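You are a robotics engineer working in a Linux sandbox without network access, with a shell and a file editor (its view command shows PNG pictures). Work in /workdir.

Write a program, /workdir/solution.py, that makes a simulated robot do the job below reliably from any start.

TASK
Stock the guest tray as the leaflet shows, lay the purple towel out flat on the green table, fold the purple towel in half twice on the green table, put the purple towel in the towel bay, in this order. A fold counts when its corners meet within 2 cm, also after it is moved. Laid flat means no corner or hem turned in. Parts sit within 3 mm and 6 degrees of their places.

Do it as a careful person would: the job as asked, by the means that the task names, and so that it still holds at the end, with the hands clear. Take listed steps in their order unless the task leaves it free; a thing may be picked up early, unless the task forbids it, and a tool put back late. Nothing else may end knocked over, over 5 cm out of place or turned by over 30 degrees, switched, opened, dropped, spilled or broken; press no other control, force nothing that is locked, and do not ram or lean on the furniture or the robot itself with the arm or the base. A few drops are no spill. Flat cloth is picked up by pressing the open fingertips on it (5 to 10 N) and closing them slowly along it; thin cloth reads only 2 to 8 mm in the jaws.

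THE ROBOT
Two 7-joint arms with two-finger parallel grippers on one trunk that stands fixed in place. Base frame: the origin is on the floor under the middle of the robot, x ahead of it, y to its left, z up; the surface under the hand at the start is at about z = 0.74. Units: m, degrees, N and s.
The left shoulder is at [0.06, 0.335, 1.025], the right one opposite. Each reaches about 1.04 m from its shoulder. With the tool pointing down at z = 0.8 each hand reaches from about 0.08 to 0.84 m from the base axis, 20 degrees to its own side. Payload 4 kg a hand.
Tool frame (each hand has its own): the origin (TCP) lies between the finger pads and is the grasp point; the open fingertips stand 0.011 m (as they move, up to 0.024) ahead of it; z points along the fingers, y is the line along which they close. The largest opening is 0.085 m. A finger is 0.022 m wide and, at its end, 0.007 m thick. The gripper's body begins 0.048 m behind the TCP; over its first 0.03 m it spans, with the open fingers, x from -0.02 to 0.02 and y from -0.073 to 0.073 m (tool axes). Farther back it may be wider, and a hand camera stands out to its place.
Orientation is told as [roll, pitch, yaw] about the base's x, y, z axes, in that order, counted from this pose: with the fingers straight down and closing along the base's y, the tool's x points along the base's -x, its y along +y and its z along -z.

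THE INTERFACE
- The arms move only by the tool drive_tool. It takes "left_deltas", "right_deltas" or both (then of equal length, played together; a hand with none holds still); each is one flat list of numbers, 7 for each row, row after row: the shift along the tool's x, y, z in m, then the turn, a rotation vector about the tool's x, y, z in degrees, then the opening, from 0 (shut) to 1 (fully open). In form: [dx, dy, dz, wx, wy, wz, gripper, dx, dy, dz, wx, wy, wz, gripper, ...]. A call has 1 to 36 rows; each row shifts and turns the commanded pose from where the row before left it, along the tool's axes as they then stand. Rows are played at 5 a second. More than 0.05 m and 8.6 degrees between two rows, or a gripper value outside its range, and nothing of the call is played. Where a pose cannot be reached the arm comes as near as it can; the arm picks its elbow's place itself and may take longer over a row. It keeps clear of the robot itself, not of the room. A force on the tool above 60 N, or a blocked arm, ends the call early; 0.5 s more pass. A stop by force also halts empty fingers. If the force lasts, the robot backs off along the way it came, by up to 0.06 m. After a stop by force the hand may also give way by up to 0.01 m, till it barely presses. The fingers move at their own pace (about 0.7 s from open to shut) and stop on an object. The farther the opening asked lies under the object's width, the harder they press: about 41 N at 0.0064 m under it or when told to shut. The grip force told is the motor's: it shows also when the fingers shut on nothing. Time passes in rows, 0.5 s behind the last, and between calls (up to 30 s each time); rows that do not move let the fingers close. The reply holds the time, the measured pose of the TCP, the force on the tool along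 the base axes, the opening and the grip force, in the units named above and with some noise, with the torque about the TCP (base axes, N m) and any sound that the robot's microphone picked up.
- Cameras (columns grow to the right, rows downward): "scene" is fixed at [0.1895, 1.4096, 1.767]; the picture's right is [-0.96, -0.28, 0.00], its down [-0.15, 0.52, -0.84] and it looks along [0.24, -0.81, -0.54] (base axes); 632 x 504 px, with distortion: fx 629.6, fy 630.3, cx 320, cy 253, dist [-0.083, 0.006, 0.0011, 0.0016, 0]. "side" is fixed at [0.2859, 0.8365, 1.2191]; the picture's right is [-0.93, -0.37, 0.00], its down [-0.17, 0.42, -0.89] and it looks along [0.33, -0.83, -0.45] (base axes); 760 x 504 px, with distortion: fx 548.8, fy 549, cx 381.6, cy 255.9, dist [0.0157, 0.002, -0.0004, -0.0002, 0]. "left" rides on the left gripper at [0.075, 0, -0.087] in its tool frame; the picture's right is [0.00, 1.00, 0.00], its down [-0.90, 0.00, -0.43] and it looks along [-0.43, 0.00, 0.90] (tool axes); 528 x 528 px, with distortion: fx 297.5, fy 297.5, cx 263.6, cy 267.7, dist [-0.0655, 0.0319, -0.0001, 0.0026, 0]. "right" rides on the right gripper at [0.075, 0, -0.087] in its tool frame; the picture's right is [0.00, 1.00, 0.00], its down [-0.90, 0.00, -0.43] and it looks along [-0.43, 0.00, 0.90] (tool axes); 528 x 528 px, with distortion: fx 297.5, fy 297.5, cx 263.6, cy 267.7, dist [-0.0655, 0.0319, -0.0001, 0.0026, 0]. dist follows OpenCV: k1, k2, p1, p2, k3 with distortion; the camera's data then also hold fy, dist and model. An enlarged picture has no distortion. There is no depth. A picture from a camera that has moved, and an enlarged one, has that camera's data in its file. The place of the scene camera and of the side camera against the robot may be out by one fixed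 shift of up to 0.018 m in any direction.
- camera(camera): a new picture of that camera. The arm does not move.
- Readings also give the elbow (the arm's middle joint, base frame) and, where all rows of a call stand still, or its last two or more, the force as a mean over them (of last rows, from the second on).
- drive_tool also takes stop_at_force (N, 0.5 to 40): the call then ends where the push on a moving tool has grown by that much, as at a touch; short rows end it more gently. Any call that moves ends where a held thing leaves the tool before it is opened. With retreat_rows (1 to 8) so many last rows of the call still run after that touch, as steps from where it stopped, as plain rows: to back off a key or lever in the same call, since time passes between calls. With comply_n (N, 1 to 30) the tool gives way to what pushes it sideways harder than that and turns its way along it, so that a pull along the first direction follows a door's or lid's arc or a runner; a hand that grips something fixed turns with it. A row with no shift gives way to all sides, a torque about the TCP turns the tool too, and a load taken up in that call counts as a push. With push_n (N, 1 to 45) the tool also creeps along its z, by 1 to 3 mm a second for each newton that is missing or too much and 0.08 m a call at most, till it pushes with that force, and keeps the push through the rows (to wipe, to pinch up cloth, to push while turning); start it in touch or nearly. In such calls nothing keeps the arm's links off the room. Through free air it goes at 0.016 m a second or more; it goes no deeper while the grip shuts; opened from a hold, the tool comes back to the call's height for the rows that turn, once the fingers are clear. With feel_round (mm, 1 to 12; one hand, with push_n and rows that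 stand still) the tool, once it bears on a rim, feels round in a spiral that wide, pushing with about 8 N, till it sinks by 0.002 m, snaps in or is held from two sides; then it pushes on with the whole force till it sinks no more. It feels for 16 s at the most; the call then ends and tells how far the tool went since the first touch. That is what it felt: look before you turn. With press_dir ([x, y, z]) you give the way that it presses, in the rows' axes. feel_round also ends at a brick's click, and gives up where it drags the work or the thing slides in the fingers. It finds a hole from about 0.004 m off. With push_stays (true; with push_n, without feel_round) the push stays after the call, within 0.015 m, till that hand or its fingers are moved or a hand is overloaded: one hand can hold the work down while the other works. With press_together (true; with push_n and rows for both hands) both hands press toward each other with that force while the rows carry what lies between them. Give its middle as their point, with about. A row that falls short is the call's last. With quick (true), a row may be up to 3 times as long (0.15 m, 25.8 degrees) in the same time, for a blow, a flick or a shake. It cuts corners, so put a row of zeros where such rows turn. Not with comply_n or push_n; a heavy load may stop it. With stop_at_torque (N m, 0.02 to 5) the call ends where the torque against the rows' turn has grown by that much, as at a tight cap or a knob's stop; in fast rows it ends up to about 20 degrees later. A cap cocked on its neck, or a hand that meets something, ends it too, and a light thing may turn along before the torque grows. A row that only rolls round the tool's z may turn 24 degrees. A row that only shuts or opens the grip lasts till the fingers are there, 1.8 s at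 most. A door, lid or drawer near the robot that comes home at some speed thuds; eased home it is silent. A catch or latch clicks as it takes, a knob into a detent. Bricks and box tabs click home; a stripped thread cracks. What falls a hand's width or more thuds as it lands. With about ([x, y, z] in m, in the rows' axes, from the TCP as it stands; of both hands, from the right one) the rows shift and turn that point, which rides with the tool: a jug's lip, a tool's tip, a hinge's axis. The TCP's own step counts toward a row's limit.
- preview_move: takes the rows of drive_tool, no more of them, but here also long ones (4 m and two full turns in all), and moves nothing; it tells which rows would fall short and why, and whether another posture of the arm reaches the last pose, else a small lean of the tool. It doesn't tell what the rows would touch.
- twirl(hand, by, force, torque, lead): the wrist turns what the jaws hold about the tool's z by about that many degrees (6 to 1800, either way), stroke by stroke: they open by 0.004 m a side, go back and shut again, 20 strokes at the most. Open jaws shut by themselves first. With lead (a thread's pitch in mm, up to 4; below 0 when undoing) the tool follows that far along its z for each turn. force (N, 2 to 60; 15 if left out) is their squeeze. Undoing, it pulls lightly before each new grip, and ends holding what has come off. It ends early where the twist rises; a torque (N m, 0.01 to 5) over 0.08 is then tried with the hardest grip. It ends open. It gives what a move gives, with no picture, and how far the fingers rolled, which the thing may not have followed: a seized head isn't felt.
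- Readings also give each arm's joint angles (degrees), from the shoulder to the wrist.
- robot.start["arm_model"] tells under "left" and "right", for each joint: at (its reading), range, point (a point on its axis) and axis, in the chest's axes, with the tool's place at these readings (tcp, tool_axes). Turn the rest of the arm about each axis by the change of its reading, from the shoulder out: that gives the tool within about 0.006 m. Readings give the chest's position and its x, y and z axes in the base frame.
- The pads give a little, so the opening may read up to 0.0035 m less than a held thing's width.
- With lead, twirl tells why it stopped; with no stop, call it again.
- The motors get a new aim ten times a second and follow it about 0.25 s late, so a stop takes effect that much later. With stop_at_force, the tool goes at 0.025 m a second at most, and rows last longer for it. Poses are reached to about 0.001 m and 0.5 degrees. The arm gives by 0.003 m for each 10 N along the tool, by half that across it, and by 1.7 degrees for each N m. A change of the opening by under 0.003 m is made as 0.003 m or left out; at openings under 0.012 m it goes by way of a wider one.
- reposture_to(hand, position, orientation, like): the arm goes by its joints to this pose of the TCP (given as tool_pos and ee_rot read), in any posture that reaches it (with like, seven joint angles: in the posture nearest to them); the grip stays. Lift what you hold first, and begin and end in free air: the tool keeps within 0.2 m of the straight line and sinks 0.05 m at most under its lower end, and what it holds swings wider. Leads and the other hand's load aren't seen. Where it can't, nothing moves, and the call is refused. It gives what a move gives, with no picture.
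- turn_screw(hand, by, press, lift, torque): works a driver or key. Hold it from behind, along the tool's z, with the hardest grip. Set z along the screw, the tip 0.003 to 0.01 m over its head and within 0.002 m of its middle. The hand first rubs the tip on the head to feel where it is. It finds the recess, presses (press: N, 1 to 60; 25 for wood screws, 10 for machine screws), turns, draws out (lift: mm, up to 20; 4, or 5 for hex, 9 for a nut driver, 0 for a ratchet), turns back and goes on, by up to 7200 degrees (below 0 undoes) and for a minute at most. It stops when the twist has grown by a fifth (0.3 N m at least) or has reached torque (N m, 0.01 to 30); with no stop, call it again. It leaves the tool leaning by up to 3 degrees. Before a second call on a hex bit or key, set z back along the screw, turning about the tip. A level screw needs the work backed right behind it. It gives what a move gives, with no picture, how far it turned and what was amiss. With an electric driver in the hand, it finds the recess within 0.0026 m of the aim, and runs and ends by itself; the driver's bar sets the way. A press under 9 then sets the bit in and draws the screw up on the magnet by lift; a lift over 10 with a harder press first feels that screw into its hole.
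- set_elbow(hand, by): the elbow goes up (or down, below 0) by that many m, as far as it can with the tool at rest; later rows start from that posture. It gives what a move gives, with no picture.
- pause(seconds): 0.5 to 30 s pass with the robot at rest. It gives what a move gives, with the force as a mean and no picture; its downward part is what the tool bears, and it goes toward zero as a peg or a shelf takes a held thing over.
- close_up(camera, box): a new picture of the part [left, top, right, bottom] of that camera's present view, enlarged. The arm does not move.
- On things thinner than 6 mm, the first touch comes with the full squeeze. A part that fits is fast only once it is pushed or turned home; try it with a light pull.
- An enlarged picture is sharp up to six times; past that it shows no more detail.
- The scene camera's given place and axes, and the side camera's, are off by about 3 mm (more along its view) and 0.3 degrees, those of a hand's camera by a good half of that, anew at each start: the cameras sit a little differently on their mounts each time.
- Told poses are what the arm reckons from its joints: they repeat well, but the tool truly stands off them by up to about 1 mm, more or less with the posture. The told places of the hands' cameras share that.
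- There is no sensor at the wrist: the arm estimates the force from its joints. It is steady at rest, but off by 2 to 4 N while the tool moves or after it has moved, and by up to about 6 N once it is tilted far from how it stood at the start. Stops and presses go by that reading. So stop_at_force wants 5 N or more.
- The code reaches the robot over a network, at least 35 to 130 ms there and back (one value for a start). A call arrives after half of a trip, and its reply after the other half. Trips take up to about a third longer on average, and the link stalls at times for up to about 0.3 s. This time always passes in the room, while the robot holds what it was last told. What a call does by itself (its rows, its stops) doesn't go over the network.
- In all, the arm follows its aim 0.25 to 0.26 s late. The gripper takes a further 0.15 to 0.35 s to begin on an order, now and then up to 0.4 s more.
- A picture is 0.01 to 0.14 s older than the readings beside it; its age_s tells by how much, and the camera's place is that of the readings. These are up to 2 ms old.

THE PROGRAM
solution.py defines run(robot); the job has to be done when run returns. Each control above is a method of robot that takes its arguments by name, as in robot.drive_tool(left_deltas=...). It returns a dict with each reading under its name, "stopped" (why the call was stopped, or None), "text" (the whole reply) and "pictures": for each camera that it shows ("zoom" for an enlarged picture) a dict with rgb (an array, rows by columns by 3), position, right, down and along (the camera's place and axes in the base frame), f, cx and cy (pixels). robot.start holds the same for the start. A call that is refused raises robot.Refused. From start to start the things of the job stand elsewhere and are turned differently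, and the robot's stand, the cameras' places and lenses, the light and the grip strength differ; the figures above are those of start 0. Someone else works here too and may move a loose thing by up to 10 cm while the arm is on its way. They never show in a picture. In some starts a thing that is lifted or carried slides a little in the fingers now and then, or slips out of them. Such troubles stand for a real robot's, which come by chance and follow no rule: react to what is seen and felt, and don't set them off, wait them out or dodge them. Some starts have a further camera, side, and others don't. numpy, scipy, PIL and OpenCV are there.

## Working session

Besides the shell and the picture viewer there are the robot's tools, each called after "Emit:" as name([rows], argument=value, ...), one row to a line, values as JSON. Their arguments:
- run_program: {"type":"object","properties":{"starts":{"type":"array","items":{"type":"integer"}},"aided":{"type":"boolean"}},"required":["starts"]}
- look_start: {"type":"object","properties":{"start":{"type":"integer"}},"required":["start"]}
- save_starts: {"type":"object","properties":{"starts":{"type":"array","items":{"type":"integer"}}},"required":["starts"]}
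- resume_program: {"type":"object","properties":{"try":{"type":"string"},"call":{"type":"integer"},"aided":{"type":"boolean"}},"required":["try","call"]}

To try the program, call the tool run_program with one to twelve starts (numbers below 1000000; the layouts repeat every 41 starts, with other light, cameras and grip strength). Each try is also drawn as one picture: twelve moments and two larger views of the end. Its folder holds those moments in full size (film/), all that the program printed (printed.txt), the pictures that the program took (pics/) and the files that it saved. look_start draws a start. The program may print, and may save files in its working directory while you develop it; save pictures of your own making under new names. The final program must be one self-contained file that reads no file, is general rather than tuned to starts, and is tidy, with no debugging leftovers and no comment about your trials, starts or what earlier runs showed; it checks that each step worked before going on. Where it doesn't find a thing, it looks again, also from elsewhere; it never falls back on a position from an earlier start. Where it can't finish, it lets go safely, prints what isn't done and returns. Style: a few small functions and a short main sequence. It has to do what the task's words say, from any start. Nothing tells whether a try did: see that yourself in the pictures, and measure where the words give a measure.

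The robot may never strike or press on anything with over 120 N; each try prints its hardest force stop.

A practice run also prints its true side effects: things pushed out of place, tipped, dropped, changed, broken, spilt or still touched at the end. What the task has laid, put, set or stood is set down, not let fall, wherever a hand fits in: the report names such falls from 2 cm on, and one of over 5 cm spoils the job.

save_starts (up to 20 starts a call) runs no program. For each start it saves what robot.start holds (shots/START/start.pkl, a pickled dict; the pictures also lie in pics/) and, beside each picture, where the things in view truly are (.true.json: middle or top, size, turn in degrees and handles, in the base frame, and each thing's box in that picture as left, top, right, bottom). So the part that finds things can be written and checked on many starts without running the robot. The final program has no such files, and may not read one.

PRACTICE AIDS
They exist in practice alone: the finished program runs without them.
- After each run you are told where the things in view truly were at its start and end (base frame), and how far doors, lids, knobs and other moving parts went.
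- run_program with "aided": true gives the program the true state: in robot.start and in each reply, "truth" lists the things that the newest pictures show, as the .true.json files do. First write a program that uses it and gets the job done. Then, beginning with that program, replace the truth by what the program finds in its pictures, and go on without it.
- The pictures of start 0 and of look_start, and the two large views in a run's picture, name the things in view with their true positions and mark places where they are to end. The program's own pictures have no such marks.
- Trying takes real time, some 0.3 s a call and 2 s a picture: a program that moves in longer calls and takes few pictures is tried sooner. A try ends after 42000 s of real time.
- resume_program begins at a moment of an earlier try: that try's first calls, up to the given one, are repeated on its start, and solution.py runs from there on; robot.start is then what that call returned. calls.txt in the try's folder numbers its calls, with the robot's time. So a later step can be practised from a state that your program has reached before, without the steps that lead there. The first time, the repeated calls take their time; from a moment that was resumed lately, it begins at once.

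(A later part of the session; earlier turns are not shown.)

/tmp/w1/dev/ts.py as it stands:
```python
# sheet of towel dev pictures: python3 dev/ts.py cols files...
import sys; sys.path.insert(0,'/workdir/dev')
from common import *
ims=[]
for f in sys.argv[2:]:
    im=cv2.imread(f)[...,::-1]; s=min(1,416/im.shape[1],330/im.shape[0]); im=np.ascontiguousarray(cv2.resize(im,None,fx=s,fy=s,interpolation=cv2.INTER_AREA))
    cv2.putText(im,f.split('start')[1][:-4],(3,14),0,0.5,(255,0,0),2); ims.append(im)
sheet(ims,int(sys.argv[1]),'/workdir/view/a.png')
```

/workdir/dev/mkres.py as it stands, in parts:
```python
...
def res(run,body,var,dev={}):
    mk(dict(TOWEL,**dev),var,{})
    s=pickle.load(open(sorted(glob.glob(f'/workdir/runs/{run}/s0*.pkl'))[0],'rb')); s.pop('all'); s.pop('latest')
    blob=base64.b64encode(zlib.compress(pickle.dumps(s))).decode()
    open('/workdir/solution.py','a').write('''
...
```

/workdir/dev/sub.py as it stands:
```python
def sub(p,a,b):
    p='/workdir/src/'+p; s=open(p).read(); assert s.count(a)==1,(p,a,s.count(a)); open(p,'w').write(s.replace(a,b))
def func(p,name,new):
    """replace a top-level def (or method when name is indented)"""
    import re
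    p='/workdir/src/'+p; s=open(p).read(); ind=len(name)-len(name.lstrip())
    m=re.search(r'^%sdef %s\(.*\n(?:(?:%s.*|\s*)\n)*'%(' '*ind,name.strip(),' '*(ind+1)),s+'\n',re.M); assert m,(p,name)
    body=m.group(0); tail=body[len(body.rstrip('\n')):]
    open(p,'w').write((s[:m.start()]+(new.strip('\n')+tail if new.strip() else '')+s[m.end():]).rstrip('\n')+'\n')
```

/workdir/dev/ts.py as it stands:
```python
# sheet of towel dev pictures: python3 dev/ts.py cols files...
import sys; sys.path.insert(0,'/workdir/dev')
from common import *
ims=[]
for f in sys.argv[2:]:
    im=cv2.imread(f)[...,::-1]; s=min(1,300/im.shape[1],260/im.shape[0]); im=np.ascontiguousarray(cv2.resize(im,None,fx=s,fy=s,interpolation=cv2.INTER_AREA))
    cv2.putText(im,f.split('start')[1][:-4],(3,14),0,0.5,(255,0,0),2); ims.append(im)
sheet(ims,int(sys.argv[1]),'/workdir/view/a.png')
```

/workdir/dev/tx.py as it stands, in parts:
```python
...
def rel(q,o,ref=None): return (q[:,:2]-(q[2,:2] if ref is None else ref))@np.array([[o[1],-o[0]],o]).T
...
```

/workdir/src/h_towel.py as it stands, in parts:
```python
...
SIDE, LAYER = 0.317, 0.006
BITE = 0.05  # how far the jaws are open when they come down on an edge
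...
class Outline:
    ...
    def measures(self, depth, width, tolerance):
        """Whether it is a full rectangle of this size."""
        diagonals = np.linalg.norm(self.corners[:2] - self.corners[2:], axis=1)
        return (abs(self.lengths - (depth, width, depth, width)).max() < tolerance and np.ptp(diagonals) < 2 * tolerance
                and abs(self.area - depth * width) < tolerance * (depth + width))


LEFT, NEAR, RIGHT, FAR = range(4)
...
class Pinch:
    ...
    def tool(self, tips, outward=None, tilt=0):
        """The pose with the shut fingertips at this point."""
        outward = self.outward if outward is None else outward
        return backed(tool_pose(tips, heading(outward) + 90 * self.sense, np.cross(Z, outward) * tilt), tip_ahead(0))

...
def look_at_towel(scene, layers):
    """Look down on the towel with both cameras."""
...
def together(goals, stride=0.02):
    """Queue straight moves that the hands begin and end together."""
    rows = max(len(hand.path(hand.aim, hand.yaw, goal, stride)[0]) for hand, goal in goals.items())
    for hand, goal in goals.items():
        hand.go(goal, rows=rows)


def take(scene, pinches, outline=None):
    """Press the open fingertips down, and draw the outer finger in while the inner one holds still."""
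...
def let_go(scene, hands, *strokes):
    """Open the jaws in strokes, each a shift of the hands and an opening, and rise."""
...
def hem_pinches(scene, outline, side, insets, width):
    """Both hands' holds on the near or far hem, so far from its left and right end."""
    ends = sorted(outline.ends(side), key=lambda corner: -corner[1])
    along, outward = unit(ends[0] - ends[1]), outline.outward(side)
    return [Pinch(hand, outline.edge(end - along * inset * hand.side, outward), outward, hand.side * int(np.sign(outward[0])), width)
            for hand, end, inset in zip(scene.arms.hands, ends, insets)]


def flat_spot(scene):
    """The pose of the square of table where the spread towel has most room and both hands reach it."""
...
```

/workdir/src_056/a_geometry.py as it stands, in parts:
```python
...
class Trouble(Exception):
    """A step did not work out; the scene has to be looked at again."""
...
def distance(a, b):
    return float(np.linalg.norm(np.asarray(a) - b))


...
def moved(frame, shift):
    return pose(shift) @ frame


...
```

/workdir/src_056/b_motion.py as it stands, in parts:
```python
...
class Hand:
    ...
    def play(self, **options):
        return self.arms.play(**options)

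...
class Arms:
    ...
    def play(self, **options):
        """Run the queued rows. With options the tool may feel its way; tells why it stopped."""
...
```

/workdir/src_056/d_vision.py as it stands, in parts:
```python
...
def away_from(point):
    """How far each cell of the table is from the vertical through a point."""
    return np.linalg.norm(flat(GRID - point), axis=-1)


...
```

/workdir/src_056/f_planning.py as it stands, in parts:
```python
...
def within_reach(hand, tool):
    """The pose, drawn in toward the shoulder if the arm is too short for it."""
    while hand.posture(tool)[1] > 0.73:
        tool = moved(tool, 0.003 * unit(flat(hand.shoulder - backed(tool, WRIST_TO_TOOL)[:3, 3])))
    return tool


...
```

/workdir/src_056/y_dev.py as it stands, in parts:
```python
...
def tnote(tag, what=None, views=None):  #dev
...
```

```bash
cd /workdir; grep "TOWEL look\|TOWEL let\|true \[\|flat spot" runs/060_start14/log.txt | grep -A1 "TOWEL look\|flat spot" | grep -v "^--" | cut -c1-170; python3 dev/ts.py 5 runs/060_start14/t*look.jpg runs/060_start0/t*_s?[bd].jpg runs/060_start5/t*_s?a.jpg
```

```text
[17 43 74] TOWEL look [[761, 193], [519, 250], [505, -40], [700, -106]] [248 290 205 305] 0.0597
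[17 43 74]    true [[759, 194, 743], [515, 253, 744], [505, -39, 743], [700, -99, 758]] 0.63 0.783
[17 43 74] flat spot 0.034 [552.  24. 740.] yaw 0.0 tilt 0.0
[20 51 102]    true [[759, 194, 743], [534, 239, 752], [547, -41, 744], [700, -100, 758]] 0.57 0.78
[28 63 143] TOWEL look [[704, 206], [422, 177], [417, -136], [730, -104]] [283 312 314 311] 0.092
[28 63 143]    true [[703, 207, 743], [430, 179, 745], [417, -131, 743], [728, -103, 744]] 0.95 0.776
[28 63 143] flat spot 0.034 [552.  24. 740.] yaw 0.0 tilt 0.0
[31 71 169]    true [[702, 207, 743], [470, 173, 745], [458, -130, 750], [728, -103, 744]] 0.87 0.778
[37 88 253] TOWEL look [[677, 216], [398, 182], [402, -133], [718, -96]] [280 315 317 314] 0.0937
[37 88 253]    true [[676, 217, 743], [404, 181, 743], [400, -132, 743], [715, -95, 744]] 0.97 0.774
[37 88 253] flat spot 0.034 [552.  24. 740.] yaw 0.0 tilt 0.0
[40 96 279]    true [[674, 217, 743], [444, 177, 745], [444, -129, 746], [714, -95, 744]] 0.87 0.779
[46 112 357] TOWEL look [[677, 214], [401, 181], [400, -133], [718, -99]] [277 314 319 315] 0.0936
[46 112 357]    true [[676, 215, 743], [405, 180, 744], [399, -133, 743], [714, -98, 744]] 0.97 0.775
[46 112 358] flat spot 0.034 [552.  24. 740.] yaw 0.0 tilt 0.0
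[49 120 385]    true [[675, 215, 743], [447, 176, 746], [443, -130, 749], [713, -98, 744]] 0.87 0.78
[55 138 477] TOWEL look [[677, 212], [400, 180], [398, -134], [716, -102]] [279 314 319 316] 0.094
[55 138 477]    true [[676, 212, 743], [404, 179, 744], [397, -134, 743], [713, -100, 744]] 0.97 0.775
[55 138 477] flat spot 0.034 [552.  24. 740.] yaw 0.0 tilt 0.0
[58 146 503]    true [[676, 212, 743], [445, 175, 745], [440, -132, 749], [712, -101, 744]] 0.88 0.778
```

View /workdir/view/a.png

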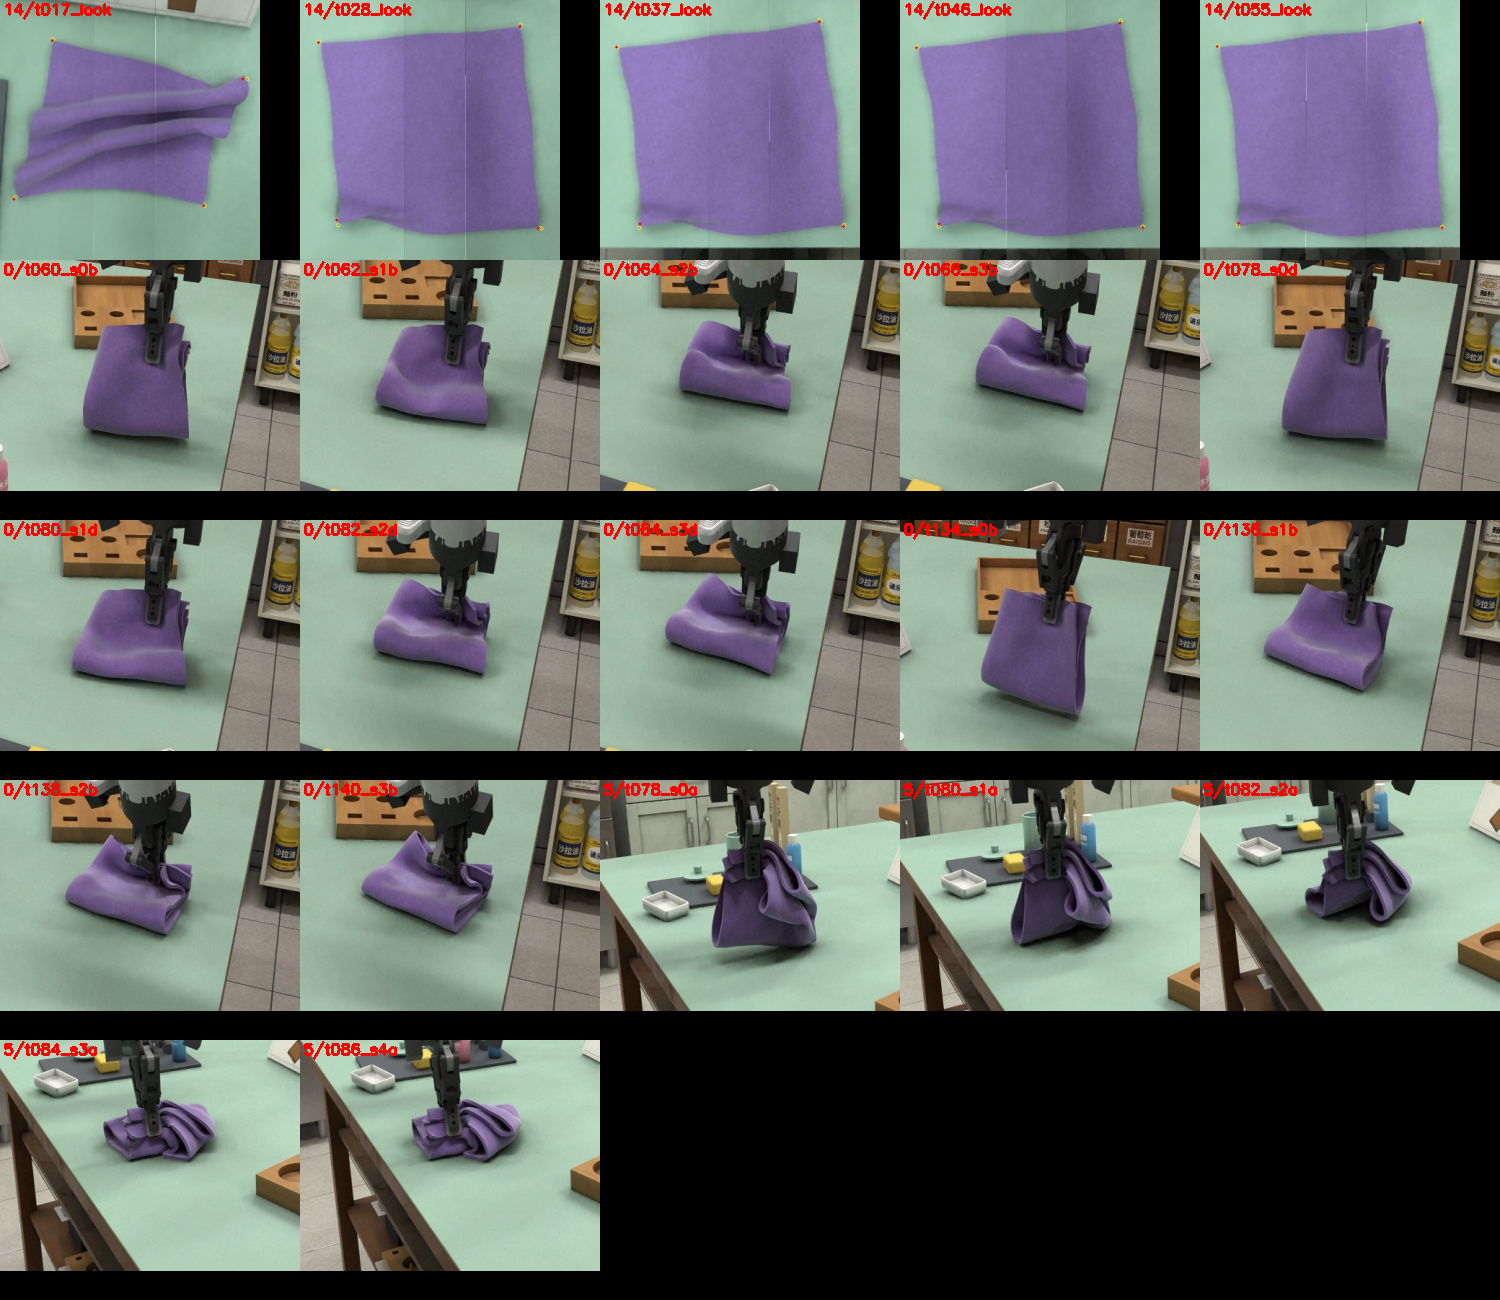

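```bash
cd /workdir/dev; python3 - <<'EOF'
from tx import *
import collections
K=collections.defaultdict(list)
for d in sorted(glob.glob('/workdir/runs/060_start*')):
    for l in re.findall(r'REP (.*)',open(d+'/log.txt').read()):
        a,b=l.split('#'); name,o,bf,p,la,af,w=eval(a); g,t=[np.array(eval(x),float)[:2] for x in re.findall(r'\[.*?\]',b)]; o=np.array(o)
        K[name].append((np.array(af)[:,:2]-g)@o-(np.array(bf)[:,:2]-t)@o)
for k,v in K.items(): print(k,'ABCD moved rel. tips',np.round(np.mean(v,0)),'max',np.round(np.max(v,0)))
EOF
cat > e61.py <<'EOF'
from sub import *
func('h_towel.py','draw_out','''
def draw_out(scene, outline, side, lift):
    """Take the near or far hem with both hands and draw the towel out over the table, if need be after lifting it clear."""
    spot, insets = flat_spot(scene), (0.02, 0.02) if lift else (0.06, 0.016)
    pinches = hem_pinches(scene, outline, side, insets, BITE if lift else 0.047)
    take(scene, pinches)
    span = min(distance(pinches[0].edge, pinches[1].edge) + 0.01, SIDE - sum(insets) - 0.004)
    outward, hanging = spot[:3, 0] * (1 if side == FAR else -1), SIDE - BITE

    def carry(onward, height, stride):
        middle = spot[:3, 3] + outward * (onward - SIDE / 2) + spot[:3, 1] * (insets[1] - insets[0]) / 2 + Z * height
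        tools = [pinch.tool(middle + spot[:3, 1] * pinch.hand.side * span / 2, outward, 90 * max(height - 0.03, 0))
                 for pinch in pinches]
        together({pinch.hand: within_reach(pinch.hand, tool) for pinch, tool in zip(pinches, tools)}, stride)

    together({pinch.hand: moved(pinch.hand.aim, 0.02 * Z) for pinch in pinches}, 0.01)
    if lift:
        carry(SIDE / 2 + (outline.middle - spot[:3, 3]) @ outward, hanging + 0.03, 0.025)
        carry(-0.015, hanging + 0.03, 0.025)
        carry(-0.015, hanging + 0.01, 0.025)
        carry(hanging - 0.025, 0.03, 0.02)
    carry(hanging, 0.03, 0.012)
    carry(hanging, 0.015, 0.012)
    scene.arms.play()
    tnote('laid')  #dev
    let_go(scene, scene.arms.hands, (0 * Z, 0.05))
''')
func('h_towel.py','lay_flat','''
def lay_flat(scene):
    """Draw the towel out till it lies flat, and tell its outline. A pleat left at one hem falls out when the other is taken."""
    for attempt, side in enumerate((NEAR, NEAR, FAR, NEAR, FAR, None)):
        outline = look_at_towel(scene, 1)
        if outline.measures(SIDE, SIDE, 0.018):
            return outline
        if side:
            draw_out(scene, outline, side, lift=attempt > 0)
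    raise Trouble('the towel does not lie flat')
''')
EOF
python3 e61.py; python3 - <<'EOF'
from mkres import *
res('060_start14','''sc.towel=away_from(np.array([0.54,0.035,0.74]))<0.15
    for side in (FAR,FAR,NEAR,FAR):
        outline=look_at_towel(sc,1); draw_out(sc,outline,side,True)
    look_at_towel(sc,1)''',{},dict(film=('laid',)))
EOF
sed -n 36,38p ../runs/060_start14/calls.txt
```

```text
b ABCD moved rel. tips [ -7. -10.   2.  -0.] max [-1. -3. 18.  8.]
d ABCD moved rel. tips [ -9. -11.  -8.  -5.] max [-0. -4.  1.  2.]
a ABCD moved rel. tips [-3. -7. -0.  2.] max [ 2. -1. 13. 12.]
o ABCD moved rel. tips [ 2. -2.  6.  7.] max [11.  5. 13. 17.]
2133 solution.py
36 87.8 s camera
37 87.9 s camera
38 90.6 s drive_tool
```

Emit:
resume_program(try="060_start14", call=46, aided=true)

```text
start 14: the program crashed; ended at 128 s after 9 calls; force stops 0; side effects: guest towel is still touched; picture: runs/061_start14/film.png
truly, at the start (base frame, m): guest tray middle [0.658, -0.42, 0.753], turned -7.0 degrees; green rinsing cup middle [0.596, 0.429, 0.784], turned -94.0 degrees; green cup lid middle [0.506, 0.435, 0.761], turned -94.0 degrees; shampoo bottle middle [0.423, 0.468, 0.79], turned -126.0 degrees; body wash bottle middle [0.597, 0.313, 0.79], turned -94.0 degrees; white soap dish middle [0.412, 0.344, 0.756], turned -172.0 degrees; yellow soap bar middle [0.518, 0.334, 0.759], turned -94.0 degrees; toothbrush box middle [0.682, 0.442, 0.827], turned -94.0 degrees; toothbrush box middle [0.677, 0.382, 0.827], turned -94.0 degrees; purple towel middle [0.626, 0.077, 0.754], its own corners [[0.759, 0.194, 0.743], [0.515, 0.253, 0.744], [0.505, -0.039, 0.743], [0.7, -0.099, 0.758]], 63% lying open; green table top [0.77, 0.05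, 0.74], turned -90.0 degrees; towel bay top [0.649, -0.489, 0.745], turned -7.0 degrees; grey parts board middle [0.557, 0.376, 0.753], turned -94.0 degrees
truly, at the end (base frame, m): guest tray middle [0.658, -0.42, 0.753], turned -7.0 degrees; green rinsing cup middle [0.596, 0.429, 0.784], turned -94.0 degrees; green cup lid middle [0.506, 0.435, 0.761], turned -94.0 degrees; shampoo bottle middle [0.423, 0.468, 0.79], turned -126.0 degrees; body wash bottle middle [0.597, 0.313, 0.79], turned -94.0 degrees; white soap dish middle [0.412, 0.344, 0.756], turned -172.0 degrees; yellow soap bar middle [0.518, 0.334, 0.759], turned -94.0 degrees; toothbrush box middle [0.682, 0.442, 0.827], turned -94.0 degrees; toothbrush box middle [0.677, 0.382, 0.827], turned -94.0 degrees; purple towel middle [0.601, 0.031, 0.796], its own corners [[0.63, 0.184, 0.897], [0.496, 0.195, 0.743], [0.5, -0.123, 0.743], [0.635, -0.128, 0.89]], 50% lying open; green table top [0.77, 0.05, 0.74], turned -90.0 degrees; towel bay top [0.649, -0.489, 0.745], turned -7.0 degrees; grey parts board middle [0.557, 0.376, 0.753], turned -94.0 degrees; leaflet middle [0.906, 0.082, 0.873], turned -98.0 degrees; white parts board middle [0.575, -0.14, 0.538], turned -90.0 degrees; dried plum tin middle [0.463, -0.14, 0.561], turned -90.0 degrees
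truly, parts that move: brown carton back bottom flap turns from 90 (shut) to 0 (open) degrees: 0 at the start, 0 to 0 on the way, 0 at the end; brown carton front bottom flap turns from 90 (shut) to 0 (open) degrees: 0 at the start, 0 to 0 on the way, 0 at the end
Traceback (most recent call last):
  File "solution.py", line 2153, in run
    outline=look_at_towel(sc,1); draw_out(sc,outline,side,True)
                                 ~~~~~~~~^^^^^^^^^^^^^^^^^^^^^^
  File "solution.py", line 1804, in draw_out
    scene.arms.play()
    ~~~~~~~~~~~~~~~^^
  File "solution.py", line 264, in play
    raise Trouble(stopped)
<run_path>.Trouble: the left hand fell short
```

```bash
cd /workdir; d=$(ls -d runs/06* | tail -1); grep -A1 "TOWEL look\|Trouble" $d/log.txt | grep -v "^--" | cut -c1-170; python3 dev/ts.py 5 $d/t*look.jpg $d/t*laid.jpg
```

```text
[3 114 252] TOWEL look [[678, 214], [401, 182], [401, -133], [717, -98]] [278 314 318 315] 0.0934
[3 114 252]    true [[676, 215, 743], [405, 180, 744], [399, -133, 743], [714, -98, 744]] 0.97 0.775[ WARN:0@0.016] global loadsave.cpp:275 findDecoder imread_('runs/061_start14/t*laid.jpg'): can't open/read file: check file path/integrity
Traceback (most recent call last):
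  File "/workdir/dev/ts.py", line 6, in <module>
    im=cv2.imread(f)[...,::-1]; s=min(1,300/im.shape[1],260/im.shape[0]); im=np.ascontiguousarray(cv2.resize(im,None,fx=s,fy=s,interpolation=cv2.INTER_AREA))
       ~~~~~~~~~~~~~^^^^^^^^^^
TypeError: 'NoneType' object is not subscriptable
```

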